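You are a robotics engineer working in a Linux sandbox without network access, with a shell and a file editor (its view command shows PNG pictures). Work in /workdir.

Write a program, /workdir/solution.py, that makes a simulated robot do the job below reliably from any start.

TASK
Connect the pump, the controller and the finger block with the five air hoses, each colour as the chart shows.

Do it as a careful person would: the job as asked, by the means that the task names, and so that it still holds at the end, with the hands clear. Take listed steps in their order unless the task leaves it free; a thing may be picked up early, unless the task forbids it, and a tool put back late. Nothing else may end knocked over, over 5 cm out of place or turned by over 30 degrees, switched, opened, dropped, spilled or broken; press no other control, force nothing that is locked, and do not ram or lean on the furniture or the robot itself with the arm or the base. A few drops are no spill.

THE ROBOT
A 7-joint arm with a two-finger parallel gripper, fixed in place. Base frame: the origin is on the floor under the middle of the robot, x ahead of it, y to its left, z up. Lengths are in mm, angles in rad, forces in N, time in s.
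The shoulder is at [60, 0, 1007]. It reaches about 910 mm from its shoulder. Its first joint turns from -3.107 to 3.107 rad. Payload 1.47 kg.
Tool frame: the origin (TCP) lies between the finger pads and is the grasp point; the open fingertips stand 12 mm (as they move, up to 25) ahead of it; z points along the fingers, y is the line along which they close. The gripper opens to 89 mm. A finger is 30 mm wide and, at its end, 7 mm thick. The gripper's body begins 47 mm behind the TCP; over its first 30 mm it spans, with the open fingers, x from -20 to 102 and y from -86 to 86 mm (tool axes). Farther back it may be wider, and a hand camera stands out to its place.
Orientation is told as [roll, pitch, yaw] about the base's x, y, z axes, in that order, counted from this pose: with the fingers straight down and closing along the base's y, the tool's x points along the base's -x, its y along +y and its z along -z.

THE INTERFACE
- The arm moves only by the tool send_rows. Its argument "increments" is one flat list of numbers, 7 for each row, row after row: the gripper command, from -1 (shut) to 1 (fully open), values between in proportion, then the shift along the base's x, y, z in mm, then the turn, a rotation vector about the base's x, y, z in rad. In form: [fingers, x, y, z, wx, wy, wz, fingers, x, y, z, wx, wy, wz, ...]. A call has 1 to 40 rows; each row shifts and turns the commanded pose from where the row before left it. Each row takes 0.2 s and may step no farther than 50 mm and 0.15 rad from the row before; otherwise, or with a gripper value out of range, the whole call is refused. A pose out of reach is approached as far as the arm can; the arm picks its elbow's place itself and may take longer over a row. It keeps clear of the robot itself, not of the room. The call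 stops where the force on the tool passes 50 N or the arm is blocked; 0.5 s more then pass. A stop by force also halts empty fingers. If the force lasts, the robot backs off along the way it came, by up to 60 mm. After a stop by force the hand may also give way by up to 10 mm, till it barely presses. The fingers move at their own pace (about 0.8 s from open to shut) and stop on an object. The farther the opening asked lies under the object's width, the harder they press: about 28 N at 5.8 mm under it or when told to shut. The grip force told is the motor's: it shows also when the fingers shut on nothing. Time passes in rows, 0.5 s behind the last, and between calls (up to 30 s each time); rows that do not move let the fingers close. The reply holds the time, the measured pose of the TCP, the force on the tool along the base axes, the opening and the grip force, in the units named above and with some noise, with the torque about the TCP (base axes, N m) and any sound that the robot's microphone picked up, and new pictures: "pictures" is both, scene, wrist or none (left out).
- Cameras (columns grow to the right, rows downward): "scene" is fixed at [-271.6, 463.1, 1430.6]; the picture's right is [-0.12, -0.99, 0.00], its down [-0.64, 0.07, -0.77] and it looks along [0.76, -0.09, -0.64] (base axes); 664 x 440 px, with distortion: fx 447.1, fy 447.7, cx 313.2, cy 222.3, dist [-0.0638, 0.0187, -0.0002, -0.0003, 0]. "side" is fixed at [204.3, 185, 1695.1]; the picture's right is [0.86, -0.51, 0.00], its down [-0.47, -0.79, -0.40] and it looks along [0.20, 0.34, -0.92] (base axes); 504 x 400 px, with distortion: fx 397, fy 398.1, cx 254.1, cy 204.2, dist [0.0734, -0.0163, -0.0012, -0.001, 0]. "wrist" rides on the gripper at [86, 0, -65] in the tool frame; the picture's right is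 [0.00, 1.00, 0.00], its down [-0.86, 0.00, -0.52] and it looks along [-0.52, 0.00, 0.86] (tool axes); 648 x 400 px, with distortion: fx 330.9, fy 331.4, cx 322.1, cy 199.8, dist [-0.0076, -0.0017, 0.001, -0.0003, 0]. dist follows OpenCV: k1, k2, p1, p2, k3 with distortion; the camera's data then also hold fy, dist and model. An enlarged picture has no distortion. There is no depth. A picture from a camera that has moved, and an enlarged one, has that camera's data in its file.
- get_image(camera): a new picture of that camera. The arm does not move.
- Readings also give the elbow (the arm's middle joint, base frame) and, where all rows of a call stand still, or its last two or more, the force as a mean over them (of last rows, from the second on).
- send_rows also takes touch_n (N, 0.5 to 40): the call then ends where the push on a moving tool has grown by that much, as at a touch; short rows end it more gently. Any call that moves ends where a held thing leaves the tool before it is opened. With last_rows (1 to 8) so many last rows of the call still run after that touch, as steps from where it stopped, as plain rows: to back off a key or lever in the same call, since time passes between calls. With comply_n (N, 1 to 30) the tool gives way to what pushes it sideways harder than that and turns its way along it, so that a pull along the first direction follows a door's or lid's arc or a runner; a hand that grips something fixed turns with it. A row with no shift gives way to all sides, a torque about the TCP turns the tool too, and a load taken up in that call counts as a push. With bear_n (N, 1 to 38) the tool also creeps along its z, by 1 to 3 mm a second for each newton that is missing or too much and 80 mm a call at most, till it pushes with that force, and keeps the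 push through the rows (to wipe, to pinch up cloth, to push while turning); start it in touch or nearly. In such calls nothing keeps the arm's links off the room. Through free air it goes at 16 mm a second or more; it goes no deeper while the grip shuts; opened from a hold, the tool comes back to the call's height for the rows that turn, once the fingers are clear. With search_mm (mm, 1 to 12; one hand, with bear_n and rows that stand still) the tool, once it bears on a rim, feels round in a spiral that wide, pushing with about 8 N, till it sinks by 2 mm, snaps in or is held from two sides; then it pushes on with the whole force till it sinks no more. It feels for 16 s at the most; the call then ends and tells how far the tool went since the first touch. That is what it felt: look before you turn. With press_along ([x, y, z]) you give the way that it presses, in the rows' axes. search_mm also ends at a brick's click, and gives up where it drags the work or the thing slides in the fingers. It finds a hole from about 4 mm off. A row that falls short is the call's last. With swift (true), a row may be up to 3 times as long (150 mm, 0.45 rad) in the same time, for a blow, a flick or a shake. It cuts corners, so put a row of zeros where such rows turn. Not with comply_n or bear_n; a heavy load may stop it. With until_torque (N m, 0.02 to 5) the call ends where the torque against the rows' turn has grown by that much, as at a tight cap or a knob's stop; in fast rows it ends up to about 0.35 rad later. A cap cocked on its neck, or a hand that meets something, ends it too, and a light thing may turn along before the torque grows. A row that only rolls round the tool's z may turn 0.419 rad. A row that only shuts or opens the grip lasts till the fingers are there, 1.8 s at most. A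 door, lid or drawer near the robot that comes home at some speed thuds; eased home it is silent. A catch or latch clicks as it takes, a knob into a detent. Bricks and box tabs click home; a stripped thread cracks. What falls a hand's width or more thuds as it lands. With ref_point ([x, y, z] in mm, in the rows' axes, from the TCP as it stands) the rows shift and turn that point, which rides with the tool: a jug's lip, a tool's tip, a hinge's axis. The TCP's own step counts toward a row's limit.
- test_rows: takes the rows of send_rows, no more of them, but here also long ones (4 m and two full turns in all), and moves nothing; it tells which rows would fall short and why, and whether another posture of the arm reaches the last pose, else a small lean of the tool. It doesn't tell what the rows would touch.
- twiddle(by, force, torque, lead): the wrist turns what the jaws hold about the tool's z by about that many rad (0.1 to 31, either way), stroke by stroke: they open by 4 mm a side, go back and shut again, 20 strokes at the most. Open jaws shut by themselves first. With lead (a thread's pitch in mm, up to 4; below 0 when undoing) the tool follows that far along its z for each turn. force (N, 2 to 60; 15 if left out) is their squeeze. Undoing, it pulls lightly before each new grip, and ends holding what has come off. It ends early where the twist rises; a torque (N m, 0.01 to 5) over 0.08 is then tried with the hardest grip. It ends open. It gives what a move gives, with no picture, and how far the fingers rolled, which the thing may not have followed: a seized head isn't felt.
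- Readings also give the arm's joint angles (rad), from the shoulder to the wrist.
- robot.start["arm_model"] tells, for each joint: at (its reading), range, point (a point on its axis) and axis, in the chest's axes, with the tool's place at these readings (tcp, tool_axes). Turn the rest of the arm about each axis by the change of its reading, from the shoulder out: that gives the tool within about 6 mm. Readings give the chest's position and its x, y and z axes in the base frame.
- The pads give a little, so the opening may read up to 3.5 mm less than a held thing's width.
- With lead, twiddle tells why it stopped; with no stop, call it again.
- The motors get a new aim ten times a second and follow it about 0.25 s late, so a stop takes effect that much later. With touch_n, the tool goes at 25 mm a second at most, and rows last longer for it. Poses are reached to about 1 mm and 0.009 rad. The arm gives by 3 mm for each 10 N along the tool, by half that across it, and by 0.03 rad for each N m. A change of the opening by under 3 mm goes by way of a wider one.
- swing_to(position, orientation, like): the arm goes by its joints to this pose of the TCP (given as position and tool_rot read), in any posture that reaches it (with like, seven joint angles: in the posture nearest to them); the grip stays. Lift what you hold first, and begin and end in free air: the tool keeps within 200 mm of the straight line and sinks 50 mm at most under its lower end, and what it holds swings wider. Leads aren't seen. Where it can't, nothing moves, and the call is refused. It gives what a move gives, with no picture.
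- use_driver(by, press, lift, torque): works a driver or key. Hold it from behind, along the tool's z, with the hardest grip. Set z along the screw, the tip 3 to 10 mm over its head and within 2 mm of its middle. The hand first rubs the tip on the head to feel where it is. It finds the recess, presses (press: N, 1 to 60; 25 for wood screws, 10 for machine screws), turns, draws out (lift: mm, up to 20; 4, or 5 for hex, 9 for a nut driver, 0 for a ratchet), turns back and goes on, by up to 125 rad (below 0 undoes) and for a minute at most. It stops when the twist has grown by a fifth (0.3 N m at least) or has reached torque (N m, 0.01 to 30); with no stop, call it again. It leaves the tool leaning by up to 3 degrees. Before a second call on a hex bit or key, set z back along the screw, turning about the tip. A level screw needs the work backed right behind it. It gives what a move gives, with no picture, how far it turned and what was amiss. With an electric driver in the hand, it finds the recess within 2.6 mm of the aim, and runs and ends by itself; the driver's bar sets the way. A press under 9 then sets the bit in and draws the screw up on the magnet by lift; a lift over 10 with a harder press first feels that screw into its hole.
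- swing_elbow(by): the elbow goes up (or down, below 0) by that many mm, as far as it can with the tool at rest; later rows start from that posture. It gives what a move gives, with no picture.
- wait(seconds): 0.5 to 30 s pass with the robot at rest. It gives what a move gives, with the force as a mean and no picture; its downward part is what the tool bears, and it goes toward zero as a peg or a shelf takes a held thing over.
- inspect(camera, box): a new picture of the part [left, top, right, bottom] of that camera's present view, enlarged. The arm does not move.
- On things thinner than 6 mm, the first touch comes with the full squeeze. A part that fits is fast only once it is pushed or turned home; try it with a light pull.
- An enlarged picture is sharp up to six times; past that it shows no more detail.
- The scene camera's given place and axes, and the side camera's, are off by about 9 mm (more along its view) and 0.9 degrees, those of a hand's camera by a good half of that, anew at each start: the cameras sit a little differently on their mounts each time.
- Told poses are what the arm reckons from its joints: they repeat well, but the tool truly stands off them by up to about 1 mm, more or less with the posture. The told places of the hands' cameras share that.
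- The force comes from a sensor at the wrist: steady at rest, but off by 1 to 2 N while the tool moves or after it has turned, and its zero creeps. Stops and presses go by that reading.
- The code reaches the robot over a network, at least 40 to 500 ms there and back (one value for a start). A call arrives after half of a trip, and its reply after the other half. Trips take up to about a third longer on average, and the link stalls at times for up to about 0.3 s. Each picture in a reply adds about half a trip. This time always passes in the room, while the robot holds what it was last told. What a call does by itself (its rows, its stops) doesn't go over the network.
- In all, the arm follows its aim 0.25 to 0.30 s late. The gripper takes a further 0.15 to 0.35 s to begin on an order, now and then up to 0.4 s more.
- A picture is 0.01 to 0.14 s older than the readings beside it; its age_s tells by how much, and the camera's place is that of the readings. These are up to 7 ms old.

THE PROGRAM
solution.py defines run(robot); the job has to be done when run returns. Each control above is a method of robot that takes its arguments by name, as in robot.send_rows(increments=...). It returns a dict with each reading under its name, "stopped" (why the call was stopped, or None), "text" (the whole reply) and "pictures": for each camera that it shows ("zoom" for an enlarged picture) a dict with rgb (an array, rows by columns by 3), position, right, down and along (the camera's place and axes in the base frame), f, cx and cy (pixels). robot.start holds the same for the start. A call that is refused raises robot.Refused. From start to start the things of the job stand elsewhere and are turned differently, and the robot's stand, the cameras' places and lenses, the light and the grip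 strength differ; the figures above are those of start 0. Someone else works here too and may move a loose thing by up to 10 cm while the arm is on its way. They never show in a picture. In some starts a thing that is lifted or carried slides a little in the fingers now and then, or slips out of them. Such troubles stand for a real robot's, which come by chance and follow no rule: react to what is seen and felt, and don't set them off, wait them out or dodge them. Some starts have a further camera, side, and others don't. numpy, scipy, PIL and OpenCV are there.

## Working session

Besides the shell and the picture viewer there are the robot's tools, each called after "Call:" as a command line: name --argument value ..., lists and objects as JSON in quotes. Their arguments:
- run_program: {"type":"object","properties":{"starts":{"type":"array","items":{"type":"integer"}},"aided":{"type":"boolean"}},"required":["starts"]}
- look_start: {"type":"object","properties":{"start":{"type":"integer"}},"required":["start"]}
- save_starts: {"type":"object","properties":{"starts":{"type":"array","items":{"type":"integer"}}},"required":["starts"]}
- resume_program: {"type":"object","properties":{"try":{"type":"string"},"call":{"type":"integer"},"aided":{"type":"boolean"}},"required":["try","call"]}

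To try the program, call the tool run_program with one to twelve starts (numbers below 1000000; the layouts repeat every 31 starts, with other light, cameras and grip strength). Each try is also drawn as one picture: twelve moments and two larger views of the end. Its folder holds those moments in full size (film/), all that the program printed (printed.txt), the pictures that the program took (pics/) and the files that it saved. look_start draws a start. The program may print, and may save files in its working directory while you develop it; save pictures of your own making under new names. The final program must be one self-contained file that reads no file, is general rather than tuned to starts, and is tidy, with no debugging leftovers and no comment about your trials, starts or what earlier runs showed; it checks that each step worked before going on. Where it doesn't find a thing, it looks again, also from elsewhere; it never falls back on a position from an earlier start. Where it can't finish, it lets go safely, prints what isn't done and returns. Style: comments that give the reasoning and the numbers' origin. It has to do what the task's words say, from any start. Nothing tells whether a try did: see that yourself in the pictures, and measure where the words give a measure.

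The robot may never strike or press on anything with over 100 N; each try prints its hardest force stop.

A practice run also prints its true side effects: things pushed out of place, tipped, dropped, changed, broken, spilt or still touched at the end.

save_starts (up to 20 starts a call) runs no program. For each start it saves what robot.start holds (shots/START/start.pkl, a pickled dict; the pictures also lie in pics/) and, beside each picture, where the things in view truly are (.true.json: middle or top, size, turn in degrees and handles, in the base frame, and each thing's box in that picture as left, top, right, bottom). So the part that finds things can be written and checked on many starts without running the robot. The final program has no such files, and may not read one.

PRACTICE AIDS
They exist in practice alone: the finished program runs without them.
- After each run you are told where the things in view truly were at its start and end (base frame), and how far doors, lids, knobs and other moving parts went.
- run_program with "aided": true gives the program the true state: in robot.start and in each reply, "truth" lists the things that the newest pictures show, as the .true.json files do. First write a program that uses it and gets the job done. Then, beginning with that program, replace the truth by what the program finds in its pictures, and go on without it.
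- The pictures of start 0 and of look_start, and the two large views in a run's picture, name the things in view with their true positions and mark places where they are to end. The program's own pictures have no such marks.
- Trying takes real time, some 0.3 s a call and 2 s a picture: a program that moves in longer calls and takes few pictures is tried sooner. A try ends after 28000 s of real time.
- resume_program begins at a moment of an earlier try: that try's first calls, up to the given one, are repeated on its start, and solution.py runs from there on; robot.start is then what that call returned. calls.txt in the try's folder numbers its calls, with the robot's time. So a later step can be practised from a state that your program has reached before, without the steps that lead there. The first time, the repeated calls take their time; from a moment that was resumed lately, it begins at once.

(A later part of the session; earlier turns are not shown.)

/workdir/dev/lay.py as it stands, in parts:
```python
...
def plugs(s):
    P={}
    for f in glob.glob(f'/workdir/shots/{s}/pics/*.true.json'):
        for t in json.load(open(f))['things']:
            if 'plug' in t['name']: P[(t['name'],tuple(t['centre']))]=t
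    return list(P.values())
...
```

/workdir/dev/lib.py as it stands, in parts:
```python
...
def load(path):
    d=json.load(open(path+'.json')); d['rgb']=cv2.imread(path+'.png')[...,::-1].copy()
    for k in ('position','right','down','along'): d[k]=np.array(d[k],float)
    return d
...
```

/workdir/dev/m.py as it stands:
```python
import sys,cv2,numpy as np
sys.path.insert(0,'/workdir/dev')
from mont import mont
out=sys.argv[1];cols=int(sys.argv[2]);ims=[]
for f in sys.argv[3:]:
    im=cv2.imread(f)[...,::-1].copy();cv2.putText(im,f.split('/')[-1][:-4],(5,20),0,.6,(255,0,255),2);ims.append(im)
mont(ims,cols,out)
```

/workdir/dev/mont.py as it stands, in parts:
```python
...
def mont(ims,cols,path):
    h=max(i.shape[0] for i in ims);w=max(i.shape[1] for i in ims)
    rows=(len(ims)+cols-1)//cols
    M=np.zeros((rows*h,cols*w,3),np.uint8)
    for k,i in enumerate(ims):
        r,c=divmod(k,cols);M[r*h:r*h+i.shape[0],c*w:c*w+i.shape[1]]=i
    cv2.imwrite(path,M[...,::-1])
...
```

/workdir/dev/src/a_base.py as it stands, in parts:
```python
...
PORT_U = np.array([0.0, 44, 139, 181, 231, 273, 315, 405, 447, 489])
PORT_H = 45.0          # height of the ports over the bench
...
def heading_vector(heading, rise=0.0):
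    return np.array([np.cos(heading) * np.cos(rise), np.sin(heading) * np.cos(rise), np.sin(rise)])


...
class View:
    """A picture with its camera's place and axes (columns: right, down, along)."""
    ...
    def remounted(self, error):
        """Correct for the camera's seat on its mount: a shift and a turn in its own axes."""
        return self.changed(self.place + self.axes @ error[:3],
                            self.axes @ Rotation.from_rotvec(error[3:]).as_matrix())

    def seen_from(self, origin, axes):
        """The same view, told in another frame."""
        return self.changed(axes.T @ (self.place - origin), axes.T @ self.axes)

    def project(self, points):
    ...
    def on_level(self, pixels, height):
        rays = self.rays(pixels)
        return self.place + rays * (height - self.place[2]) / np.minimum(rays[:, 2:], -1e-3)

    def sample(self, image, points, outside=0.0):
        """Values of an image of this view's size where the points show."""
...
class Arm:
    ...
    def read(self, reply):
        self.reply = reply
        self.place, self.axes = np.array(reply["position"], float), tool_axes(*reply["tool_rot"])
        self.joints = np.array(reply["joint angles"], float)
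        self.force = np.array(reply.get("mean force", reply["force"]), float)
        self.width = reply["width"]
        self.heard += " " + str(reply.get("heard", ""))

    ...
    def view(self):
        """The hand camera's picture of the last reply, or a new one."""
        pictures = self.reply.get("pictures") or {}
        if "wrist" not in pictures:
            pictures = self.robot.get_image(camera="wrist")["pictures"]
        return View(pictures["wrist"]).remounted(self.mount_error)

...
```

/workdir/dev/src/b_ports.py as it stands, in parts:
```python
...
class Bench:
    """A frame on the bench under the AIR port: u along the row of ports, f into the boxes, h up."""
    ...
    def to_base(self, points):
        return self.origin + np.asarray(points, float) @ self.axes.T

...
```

```bash
cd /workdir; cat dev/lib.py dev/mont.py; cat > dev/d.py <<'EOF'
import sys,pickle,glob,os
sys.path.insert(0,'/workdir/dev')
import numpy as np,cv2
from mont import mont
from lay import plugs,ang
def src(*names):
    g={}
    for n in names:
        f=glob.glob(f'/workdir/dev/src/{n}_*.py')[0]
        exec(compile(open(f).read(),f,'exec'),g)
    return g
DATA={int(f.split('start')[1].split('/')[0]):f for f in sorted(glob.glob('/workdir/runs/00[78]_start*/data.pkl'))}
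def data(s): return pickle.load(open(DATA[s],'rb'))
EOF
cat > dev/t5.py <<'EOF'
from d import *
ims=[]
for s in (37,39,57):
    D=data(s)
    ims+= [r['pictures']['wrist']['rgb'] for r in D['sur']]
mont(ims,3,'/workdir/dev/v/a.png')
mont([data(s)['cal'][-1]['pictures']['wrist']['rgb'] for s in (35,37,39,43,48,49)],3,'/workdir/dev/v/b.png')
EOF
cd dev; python3 t5.py
```

```text
import numpy as np, cv2, json, glob, os, pickle
from scipy.spatial.transform import Rotation as Rot
R0=np.diag([-1.,1,-1])
def Rof(rpy): return Rot.from_euler('xyz',rpy).as_matrix()@R0
def load(path):
    d=json.load(open(path+'.json')); d['rgb']=cv2.imread(path+'.png')[...,::-1].copy()
    for k in ('position','right','down','along'): d[k]=np.array(d[k],float)
    return d
def K(p): return np.array([[p['f'],0,p['cx']],[0,p.get('fy',p['f']),p['cy']],[0,0,1]])
def norm_px(p,uv):
    return cv2.undistortPoints(np.array(uv,float).reshape(-1,1,2),K(p),np.array(p.get('dist',[0]*5),float)).reshape(-1,2)
def axes(p):
    M=np.c_[p['right'],p['down'],p['along']]; u,_,v=np.linalg.svd(M); return u@v
def rays(p,uv):
    n=norm_px(p,uv); d=np.c_[n,np.ones(len(n))]@axes(p).T; return d/np.linalg.norm(d,axis=1)[:,None]
def rings(rgb):
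    g=cv2.GaussianBlur(rgb.min(2).astype(np.float32),(0,0),.6)
    out=[]
    for t in (25,35,50,65,80,100,125,150,180):
        cs,h=cv2.findContours((g>t).astype(np.uint8),cv2.RETR_CCOMP,cv2.CHAIN_APPROX_NONE)
        if h is None: continue
        for i,c in enumerate(cs):
            j=h[0][i][2]
            if h[0][i][3]>=0 or j<0 or h[0][j][0]>=0 or len(c)<14 or len(cs[j])<6: continue
            e=cv2.fitEllipse(c); ei=cv2.fitEllipse(cs[j])
            a=cv2.contourArea(c); ai=cv2.contourArea(cs[j])
            if abs(a/(np.pi*e[1][0]*e[1][1]/4)-1)>.04 or not .1<ai/a<.36: continue
            if np.hypot(*np.subtract(e[0],ei[0]))>.08*min(e[1]): continue
            out.append((*e[0],*e[1],ai/a,t))
    res=[]
    out=np.array(out).reshape(-1,6)
    while len(out):
        m=np.hypot(*(out[:,:2]-out[0,:2]).T)<3
        res.append(np.r_[np.median(out[m],0),m.sum()]); out=out[~m]
    return np.array(res).reshape(-1,7)
def proj(p,P):
    v=(np.array(P,float).reshape(-1,3)-p['position'])@axes(p)
    return cv2.projectPoints(v,np.zeros(3),np.zeros(3),K(p),np.array(p.get('dist',[0]*5),float))[0].reshape(-1,2)
def rect(p,O,ex,ey,xr,yr,s,grid=10,gain=1):
    xs=np.arange(xr[0],xr[1],1/s);ys=np.arange(yr[0],yr[1],1/s);X,Y=np.meshgrid(xs,ys)
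    uv=proj(p,O+X.reshape(-1,1)*ex+Y.reshape(-1,1)*ey).reshape(*X.shape,2).astype(np.float32)
    im=cv2.remap(p['rgb'],uv[...,0],uv[...,1],cv2.INTER_CUBIC)
    im=(255*(im/255.)**(1/gain)).astype(np.uint8)
    if grid:
        for x in range(int(np.ceil(xr[0]/grid))*grid,xr[1],grid):
            for y in range(int(np.ceil(yr[0]/grid))*grid,yr[1],grid): cv2.circle(im,(int((x-xr[0])*s),int((y-yr[0])*s)),3 if x%50==0 and y%50==0 else 1,(255,0,0) if x==0 or y==0 else (0,255,255),-1)
    return im
import sys,pickle,numpy as np,cv2
def mont(ims,cols,path):
    h=max(i.shape[0] for i in ims);w=max(i.shape[1] for i in ims)
    rows=(len(ims)+cols-1)//cols
    M=np.zeros((rows*h,cols*w,3),np.uint8)
    for k,i in enumerate(ims):
        r,c=divmod(k,cols);M[r*h:r*h+i.shape[0],c*w:c*w+i.shape[1]]=i
    cv2.imwrite(path,M[...,::-1])
if __name__=='__main__':
    cam=sys.argv[1];ims=[]
    for s in map(int,sys.argv[3:]):
        d=pickle.load(open(f'shots/{s}/start.pkl','rb'))
        if cam in d['pictures']:
            im=d['pictures'][cam]['rgb'].copy();cv2.putText(im,str(s),(5,25),0,.8,(255,0,255),2);ims.append(im)
    mont(ims,3,sys.argv[2])
```

View /workdir/dev/v/a.png

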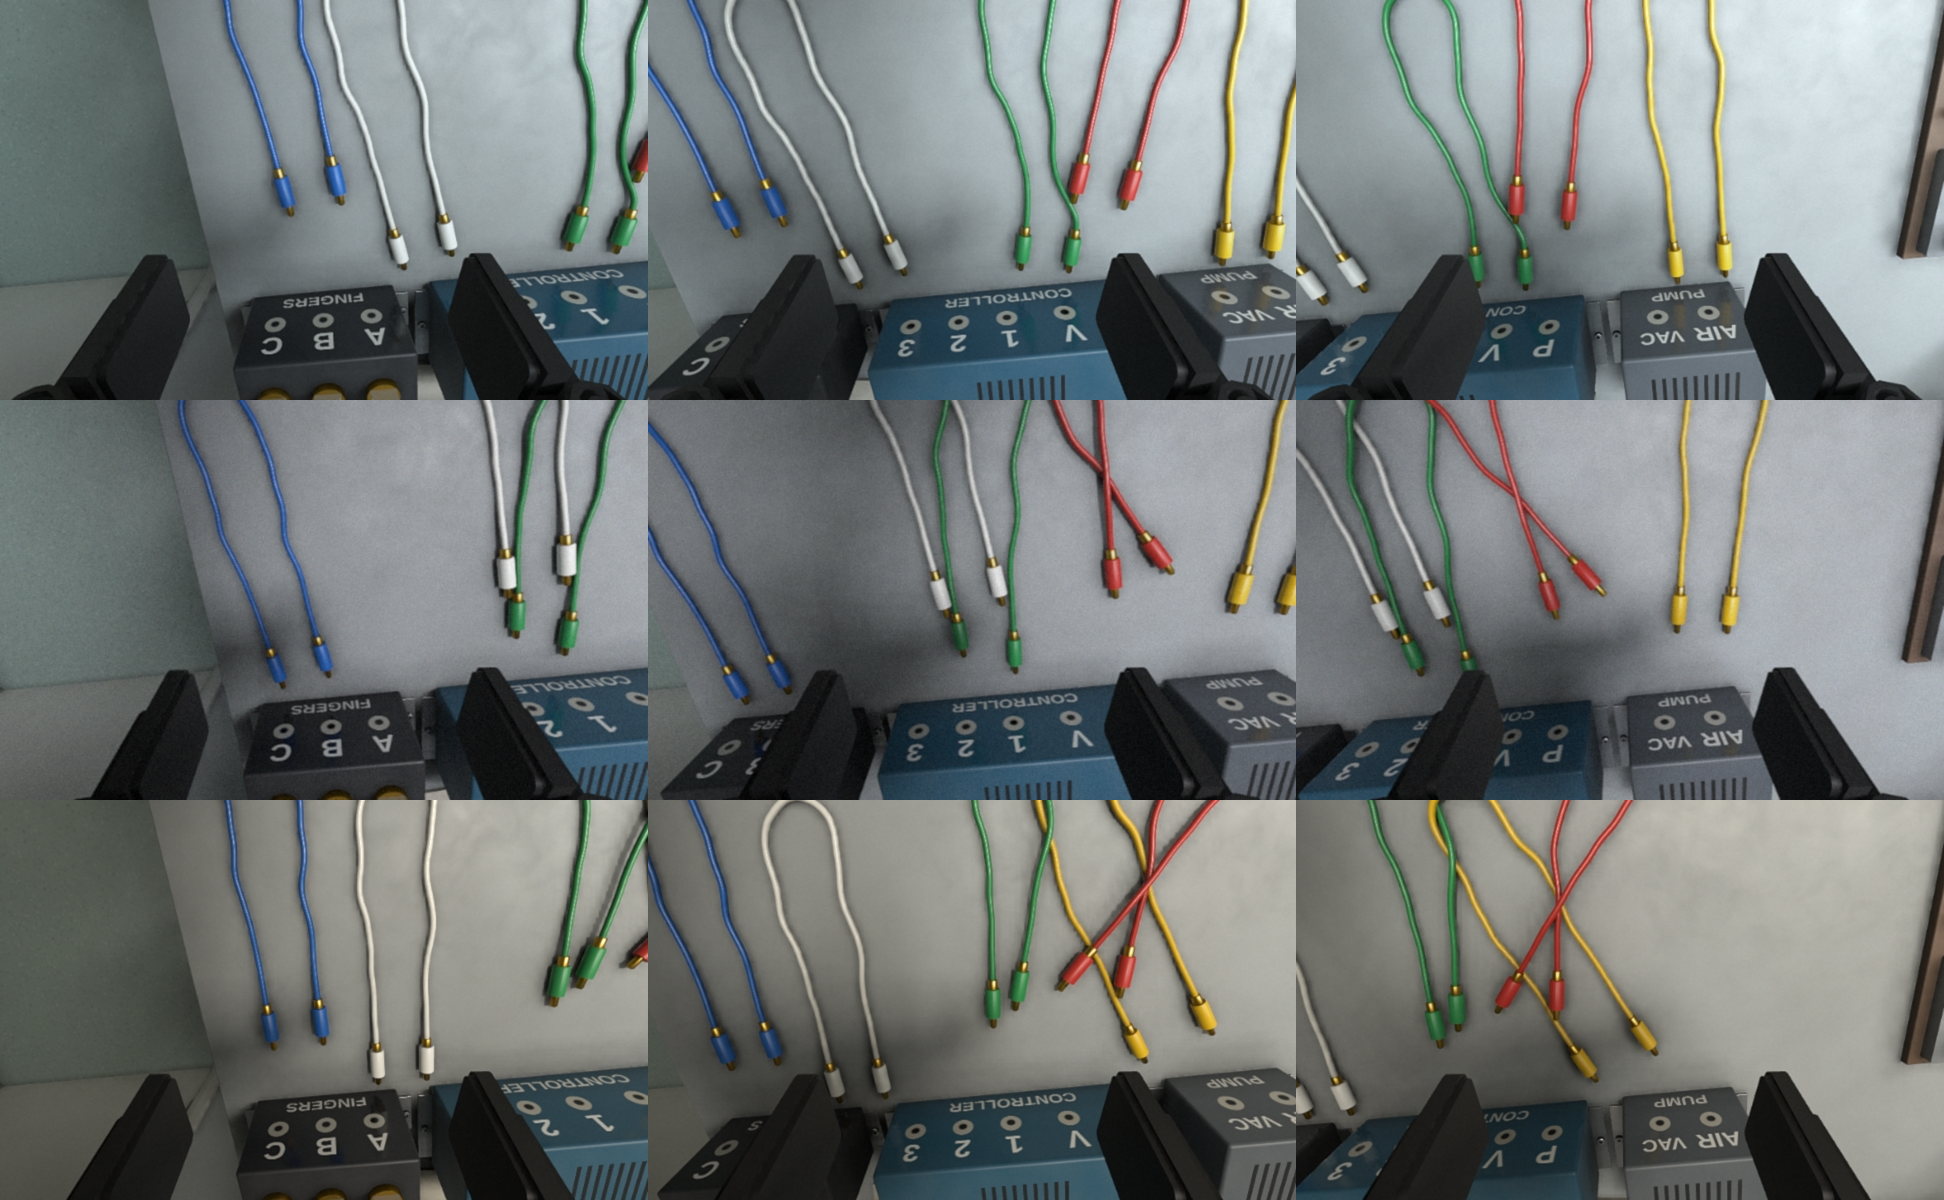

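View /workdir/dev/v/b.png

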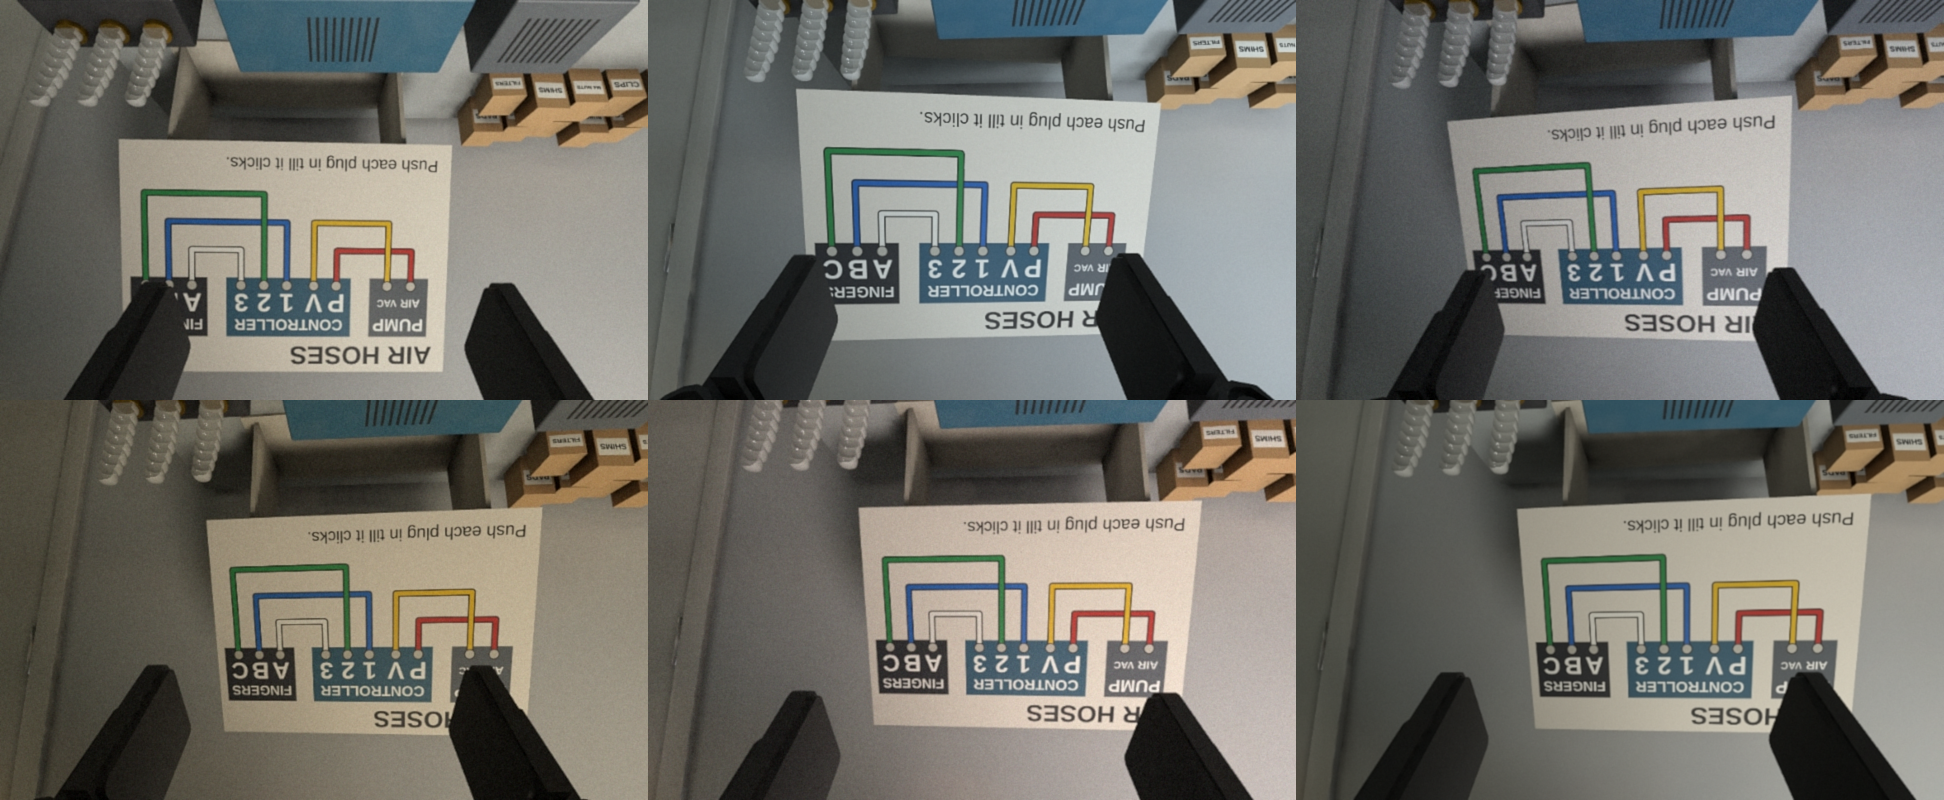

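```bash
cd /workdir; ls runs/005_start0/pics | grep png | tr '\n' ' '; python3 dev/m.py dev/v/a.png 2 runs/005_start0/pics/010_zoom.png runs/005_start0/pics/013_zoom.png runs/005_start0/pics/016_zoom.png runs/005_start0/pics/044_zoom.png; cat runs/005_start0/pics/010_zoom.json
```

```text
000_scene.png 000_side.png 000_wrist.png 002_wrist.png 003_wrist.png 005_wrist.png 009_wrist.png 010_zoom.png 011_scene.png 011_wrist.png 012_wrist.png 013_zoom.png 014_wrist.png 016_zoom.png 017_zoom.png 044_zoom.png 045_zoom.png 058_wrist.png 059_scene.png 059_wrist.png 060_scene.png 060_wrist.png {"position": [350.5, 405.2, 809.8], "right": [-0.7554, 0.6552, 0.0008], "down": [0.4643, 0.5344, 0.7063], "along": [0.4623, 0.5339, -0.7079], "f": 988.0, "cx": 321.1, "cy": -146.6, "age_s": 0.029}
```

View /workdir/dev/v/a.png

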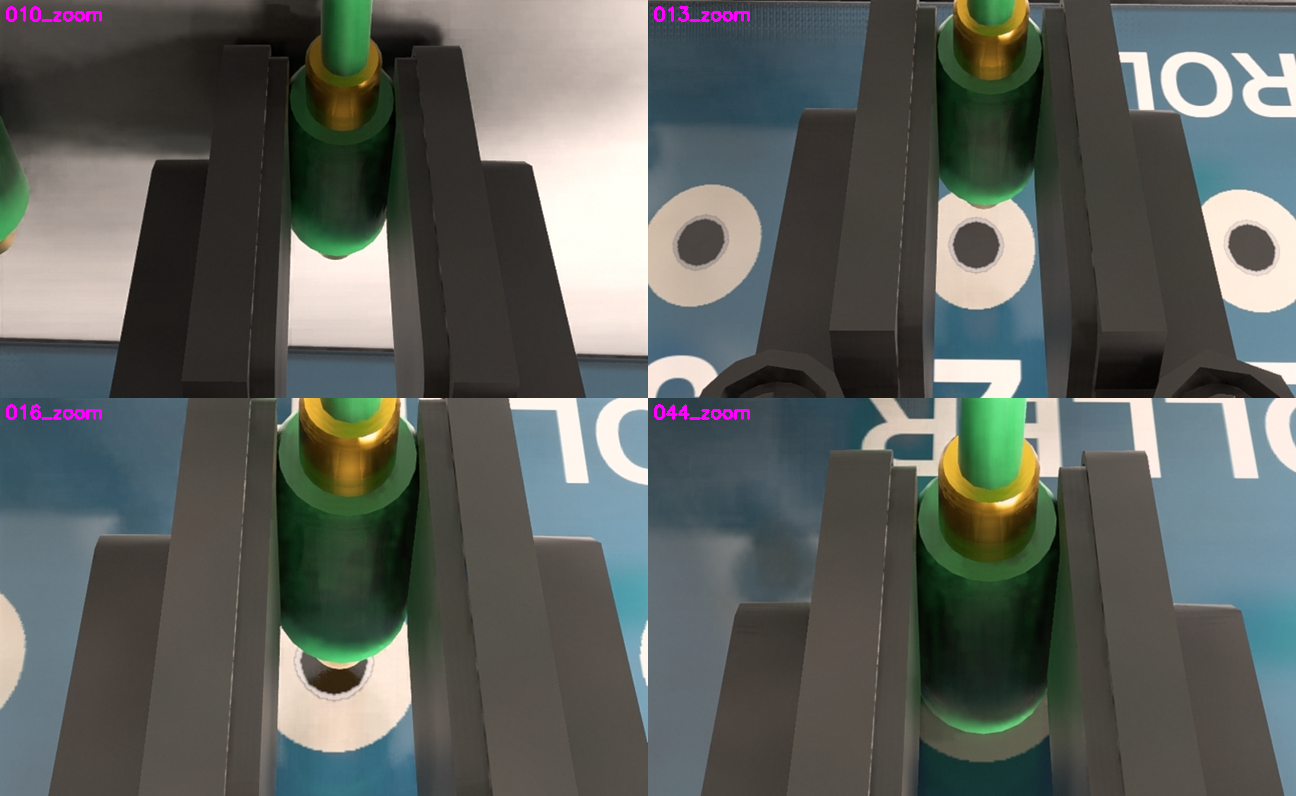

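```bash
cd /workdir/dev; cat > t6.py <<'EOF'
from d import *
G=src('a','b'); globals().update(G)
rows={}
for s in DATA:
    D=data(s); B=Bench(D['origin'],D['heading'])
    out={}
    for r in D['sur']:
        v=View(r['pictures']['wrist']).remounted(D['mount'])
        g=np.stack(np.meshgrid(np.arange(0,500,10.),np.arange(-200,-20,10.),[0.]),-1).reshape(-1,3)
        c=v.sample(v.rgb,B.to_base(g)); c=c[c.min(1)>0]; ref=np.median(c,0)
        im=(v.rgb/ref).astype(np.float32)
        for t in plugs(s%31):
            a=heading_vector(ang(t)); C=np.array(t['centre'])
            for nm,ss in ((t['name'][0],np.linspace(-8,8,5)),('noz',[18,19]),('col',[-19,-18])):
                p=v.sample(im,C+np.outer(ss,a))
                if p.min()>0 and p.max()>.3: out.setdefault(nm,[]).append(p.mean(0))
        out.setdefault('ctl',[]).append(v.sample(im,B.to_base([[250,0,15],[205,0,45],[295,0,45]])).mean(0))
    txt=''
    for k in ('r','y','g','b','w','noz','col','ctl'):
        h=cv2.cvtColor(np.array(out[k],np.float32)[None],cv2.COLOR_RGB2HSV)[0]; h=h[h[:,2]>0]; m=np.median(h,0)
        txt+=' %s %3.0f %.2f %.2f|'%(k,*m)
    print(s,ref.astype(int),txt)
EOF
python3 t6.py
```

```text
35 [147 143 130]  r   2 0.57 1.33| y  46 0.73 1.53| g 138 0.54 0.76| b 218 0.63 0.82| w  34 0.03 1.30| noz  43 0.73 0.54| col  43 0.58 0.95| ctl 204 0.24 0.44|
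52 [128 124 117]  r   3 0.53 1.41| y  46 0.75 1.28| g 138 0.51 0.85| b 220 0.54 1.04| w  59 0.03 1.27| noz  43 0.63 0.42| col  44 0.59 1.35| ctl 202 0.27 0.37|
37 [138 145 146]  r   1 0.55 1.40| y  47 0.69 1.59| g 138 0.50 0.85| b 219 0.52 1.12| w  23 0.02 1.46| noz  42 0.69 0.57| col  43 0.43 1.50| ctl 203 0.41 0.38|
39 [113 116 118]  r   1 0.57 1.64| y  44 0.65 1.91| g 137 0.45 0.89| b 220 0.56 1.09| w  27 0.04 1.63| noz  41 0.67 0.69| col  44 0.48 1.71| ctl 203 0.34 0.38|
43 [113 107  91]  r   2 0.64 1.02| y  46 0.73 1.62| g 138 0.48 0.84| b 218 0.67 1.06| w 126 0.02 1.53| noz  43 0.83 0.47| col  43 0.52 1.23| ctl 201 0.24 0.41|
48 [133 125 118]  r   2 0.67 1.09| y  51 0.47 1.91| g 137 0.53 0.98| b 219 0.57 0.98| w  34 0.03 1.38| noz  42 0.74 0.47| col  45 0.52 1.35| ctl 203 0.30 0.40|
49 [108 107  98]  r 180 0.59 1.31| y  45 0.76 1.59| g 140 0.52 0.88| b 216 0.68 0.97| w 241 0.04 1.48| noz  43 0.78 0.50| col  43 0.55 1.44| ctl 206 0.28 0.40|
53 [112 116 122]  r   2 0.59 1.41| y  44 0.69 1.85| g 138 0.53 0.81| b 219 0.51 1.29| w  28 0.04 1.45| noz  42 0.72 0.54| col  42 0.55 1.54| ctl 204 0.32 0.41|
57 [111 108  97]  r 180 0.53 1.49| y  44 0.67 1.57| g 139 0.49 1.05| b 220 0.56 0.92| w 238 0.03 1.45| noz  42 0.76 0.49| col  45 0.52 1.52| ctl 205 0.27 0.41|
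58 [120 128 129]  r   1 0.59 1.35| y  44 0.66 1.80| g 137 0.42 1.05| b 218 0.63 1.15| w  30 0.02 1.48| noz  42 0.72 0.52| col  43 0.50 1.57| ctl 203 0.36 0.55|
59 [147 151 148]  r   2 0.62 1.31| y  48 0.59 1.61| g 137 0.50 0.95| b 219 0.54 0.88| w  23 0.03 1.43| noz  41 0.70 0.67| col  43 0.44 1.15| ctl 204 0.30 0.40|
60 [153 155 146]  r   3 0.62 1.24| y  52 0.58 1.52| g 137 0.51 0.99| b 217 0.61 1.06| w 269 0.02 1.44| noz  42 0.69 0.54| col  43 0.46 1.16| ctl 203 0.31 0.40|
```

```bash
cd /workdir/dev; cat > src/c_chart.py <<'EOF'


# ---------------------------------------------------------------- colours and the chart

COLOURS = ["red", "yellow", "green", "blue", "white"]
YELLOW, WHITE = 1, 4
HUES = np.array([2, 45, 138, 220], np.float32)    # degrees, once the camera's cast is taken out
CHART_SLOTS = np.array([0, 1, 3, 4, 5, 6, 7, 9, 10, 11])    # the chart leaves a gap between two boxes


def colour_maps(balanced):
    """How red, yellow (or brass), green and blue each pixel is, from 0 to 1. Mid grey must be (1, 1, 1)."""
    hue, saturation, value = cv2.split(cv2.cvtColor(balanced, cv2.COLOR_RGB2HSV))
    strength = np.clip((saturation - 0.12) / 0.3, 0, 1) * np.clip((value - 0.1) / 0.1, 0, 1)
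    off = np.abs((hue[..., None] - HUES + 180) % 360 - 180)
    return strength[..., None] * np.clip((22 - off) / 10, 0, 1)


def read_chart(view):
    """The colour that the chart gives to each port, from left to right, or None.

    A cut across the chart just under its row of ports meets each of the four
    coloured lines twice. The uneven spacing tells which two places are left,
    and there the white line's dark outline has to show. Many cuts vote.
    """
    picture = view.rgb[::-1, ::-1].astype(np.float32)    # the hand camera sees the room upside down
    picture /= np.median(picture.reshape(-1, 3), 0).astype(np.float32)
    height, width = picture.shape[:2]
    votes = collections.Counter()
    for slant in range(-8, 9, 4):
        turn = cv2.getRotationMatrix2D((width / 2, height / 2), slant, 1)
        turned = cv2.blur(cv2.warpAffine(picture, turn, (width, height)), (1, 3))
        brightness = turned.mean(2)
        paper = cv2.morphologyEx(brightness, cv2.MORPH_CLOSE, np.ones((1, 15)))
        ink = colour_maps(turned)
        ink = cv2.morphologyEx(ink, cv2.MORPH_TOPHAT, np.ones((1, 13))) * (paper > 0.9)[..., None]
        for row in range(0, height, 2):
            cuts = sorted((x, colour) for colour in range(4)
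                          for x in find_peaks(ink[row, :, colour], height=0.6, distance=10)[0])
            if sorted(colour for _, colour in cuts) != [0, 0, 1, 1, 2, 2, 3, 3]:
                continue
            for left_over in itertools.combinations(range(10), 2):
                taken = np.delete(np.arange(10), left_over)
                places = np.polyval(np.polyfit(CHART_SLOTS[taken], [x for x, _ in cuts], 2), CHART_SLOTS)
                if np.abs(places[taken] - [x for x, _ in cuts]).max() > 2.5:
                    continue
                outlines = [np.interp(places[i] + np.arange(-4, 5), np.arange(width), brightness[row] / (paper[row] + 1e-3))
                            for i in left_over]
                if all(outline.min() < 0.9 for outline in outlines):
                    colours = np.full(10, WHITE)
                    colours[taken] = [colour for _, colour in cuts]
                    votes[tuple(colours.tolist())] += 1
    for colours, count in votes.most_common(1):
        if count >= 4 and count > 0.8 * sum(votes.values()):
            return list(colours)
    return None
EOF
sed -i '1s/.*/import collections\nimport itertools/; s/^from scipy.spatial.transform import Rotation/from scipy.signal import find_peaks\nfrom scipy.spatial.transform import Rotation/' src/a_base.py; head -12 src/a_base.py
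cat > t7.py <<'EOF'
from d import *
import time
G=src('a','b','c'); globals().update(G)
class C(G['collections'].Counter):
    def most_common(s,n): print('   ',dict(s)); return super().most_common(n)
G['collections'].Counter=C
for s in DATA:
    D=data(s);t=time.time()
    print(s,read_chart(View(D['cal'][-1]['pictures']['wrist'])),round(time.time()-t,1))
EOF
python3 t7.py
```

```text
import collections
import itertools

import cv2
import numpy as np
from scipy.optimize import least_squares
from scipy.signal import find_peaks
from scipy.spatial.transform import Rotation

UP = np.array([0.0, 0.0, 1.0])

# The three boxes are screwed down side by side, with their ports in one row.
    {(0, 1, 0, 1, 3, 2, 4, 4, 3, 2): 24}
35 [0, 1, 0, 1, 3, 2, 4, 4, 3, 2] 0.2
    {(0, 1, 0, 1, 3, 2, 4, 4, 3, 2): 24}
52 [0, 1, 0, 1, 3, 2, 4, 4, 3, 2] 0.2
    {(0, 1, 0, 1, 3, 2, 4, 4, 3, 2): 26}
37 [0, 1, 0, 1, 3, 2, 4, 4, 3, 2] 0.2
    {(0, 1, 0, 1, 3, 2, 4, 4, 3, 2): 25}
39 [0, 1, 0, 1, 3, 2, 4, 4, 3, 2] 0.2
    {(0, 1, 0, 1, 3, 2, 4, 4, 3, 2): 26}
43 [0, 1, 0, 1, 3, 2, 4, 4, 3, 2] 0.2
    {(0, 1, 0, 1, 3, 2, 4, 4, 3, 2): 25}
48 [0, 1, 0, 1, 3, 2, 4, 4, 3, 2] 0.2
    {(0, 1, 0, 1, 3, 2, 4, 4, 3, 2): 26}
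49 [0, 1, 0, 1, 3, 2, 4, 4, 3, 2] 0.2
    {(0, 1, 0, 1, 3, 2, 4, 4, 3, 2): 26}
53 [0, 1, 0, 1, 3, 2, 4, 4, 3, 2] 0.2
    {(0, 1, 0, 1, 3, 2, 4, 4, 3, 2): 28}
57 [0, 1, 0, 1, 3, 2, 4, 4, 3, 2] 0.2
    {(0, 1, 0, 1, 3, 2, 4, 4, 3, 2): 25}
58 [0, 1, 0, 1, 3, 2, 4, 4, 3, 2] 0.2
    {(0, 1, 0, 1, 3, 2, 4, 4, 3, 2): 25}
59 [0, 1, 0, 1, 3, 2, 4, 4, 3, 2] 0.2
    {(0, 1, 0, 1, 3, 2, 4, 4, 3, 2): 26}
60 [0, 1, 0, 1, 3, 2, 4, 4, 3, 2] 0.2
```

```bash
cd /workdir/dev; cat > src/d_plugs.py <<'EOF'


# ---------------------------------------------------------------- the plugs, as seen from above

# A plug's parts along its axis, counted from its middle: (rear end, front end, radius).
NOZZLE, BARREL, COLLAR = (12.5, 22.5, 3.0), (-14.5, 12.5, 6.5), (-22.5, -14.5, 4.0)
HOSE_RADIUS = 2.5
SEATED_DEPTH = 10.0    # the whole nozzle goes in


class Plug:
    """A plug's pose in the bench frame. Its heading is 0 when it points at the boxes; rise lifts the nozzle."""

    def __init__(self, colour, middle, heading=0.0, rise=0.0, score=0.0):
        self.colour, self.middle, self.score = colour, np.array(middle, float), score
        self.heading, self.rise = heading, rise
        self.axis = heading_vector(heading + np.pi / 2, rise)

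    @staticmethod
    def seated(colour, port):
        return Plug(colour, [PORT_U[port], SEATED_DEPTH - NOZZLE[1], PORT_H])

    def along(self, distances):
        return self.middle + np.multiply.outer(distances, self.axis)

    def distance(self, points):
        """How far points are from the plug's surface."""
        offset = points - self.middle
        s = offset @ self.axis
        radial = np.linalg.norm(offset - s[..., None] * self.axis, axis=-1)
        return np.min([np.hypot(np.maximum(radial - radius, 0), np.maximum(np.maximum(rear - s, s - front), 0))
                       for rear, front, radius in (NOZZLE, BARREL, COLLAR)], axis=0)


class Sight:
    """A picture of the bench, in the bench frame, sorted into the five colours."""

    def __init__(self, view, bench):
        self.view = view = view.seen_from(bench.origin, bench.axes)
        rows, columns = view.rgb.shape[:2]
        pixels = np.mgrid[:columns:8, :rows:8].T
        ground = view.on_level(pixels.reshape(-1, 2), 0).reshape(*pixels.shape[:2], 3)
        before_boxes = (ground[..., 1] < 0) & (np.abs(ground[..., 0] - PORT_U.mean()) < 320) & (ground[..., 1] > -300)
        grey = np.median(view.rgb[::8, ::8][before_boxes] if before_boxes.any() else view.rgb[0], axis=0)
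        balanced = cv2.GaussianBlur((view.rgb / np.maximum(grey, 1)).astype(np.float32), (0, 0), 0.6)
        self.colours = colours = colour_maps(balanced)

        # The boxes and the black fingers hide the bench.
        foot = view.project(np.linspace([-40, 2, 0], [PORT_U[-1] + 40, 2, 0], 12))
        top = view.project(np.linspace([PORT_U[-1] + 40, 2, 120], [-40, 2, 120], 12))
        hidden = cv2.fillPoly(np.zeros((rows, columns), np.uint8), [np.r_[foot, top].astype(np.int32)], 1)
        black = ((balanced.max(2) < 0.4) & (colours.max(2) < 0.5)).astype(np.uint8)
        hidden |= cv2.morphologyEx(black, cv2.MORPH_OPEN, np.ones((15, 15)))
        self.open = (1 - hidden).astype(np.float32)

        # White is what is lighter than the bench around it, however unevenly that is lit.
        light = balanced.min(2)
        plain = self.open * (colours.max(2) < 0.3)
        blur = 0.5 * 18 * view.focal[0] / view.place[2] / 4
        small = [cv2.resize(x, None, fx=0.25, fy=0.25, interpolation=cv2.INTER_AREA) for x in (light, plain)]
        weight = small[1]
        for _ in range(4):
            around = cv2.GaussianBlur(small[0] * weight, (0, 0), 2 * blur) / (cv2.GaussianBlur(weight, (0, 0), 2 * blur) + 1e-6)
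            weight = small[1] / (1 + ((small[0] / (around + 1e-3) - 1) / 0.05) ** 2)
        white = np.clip((light / (cv2.resize(around, (columns, rows)) + 1e-3) - 1.04) / 0.14, 0, 1)
        self.colours = np.dstack([colours, white * (1 - colours.max(2))]).astype(np.float32)
EOF
cat > t8.py <<'EOF'
from d import *
import time
G=src('a','b','c','d'); globals().update(G)
ims=[]
PAL=np.array([[255,0,0],[255,220,0],[0,255,0],[0,90,255],[255,255,255]])
for s in DATA:
    D=data(s);B=Bench(D['origin'],D['heading'])
    S=Sight(View(D['sur'][1]['pictures']['wrist']).remounted(D['mount']),B)
    im=np.clip(S.colours@PAL,0,255)*S.open[...,None]+(1-S.open[...,None])*[60,0,60]
    ims.append(im.astype(np.uint8)[:320])
mont(ims,3,'v/a.png')
EOF
python3 t8.py
```

```text
(no output)
```

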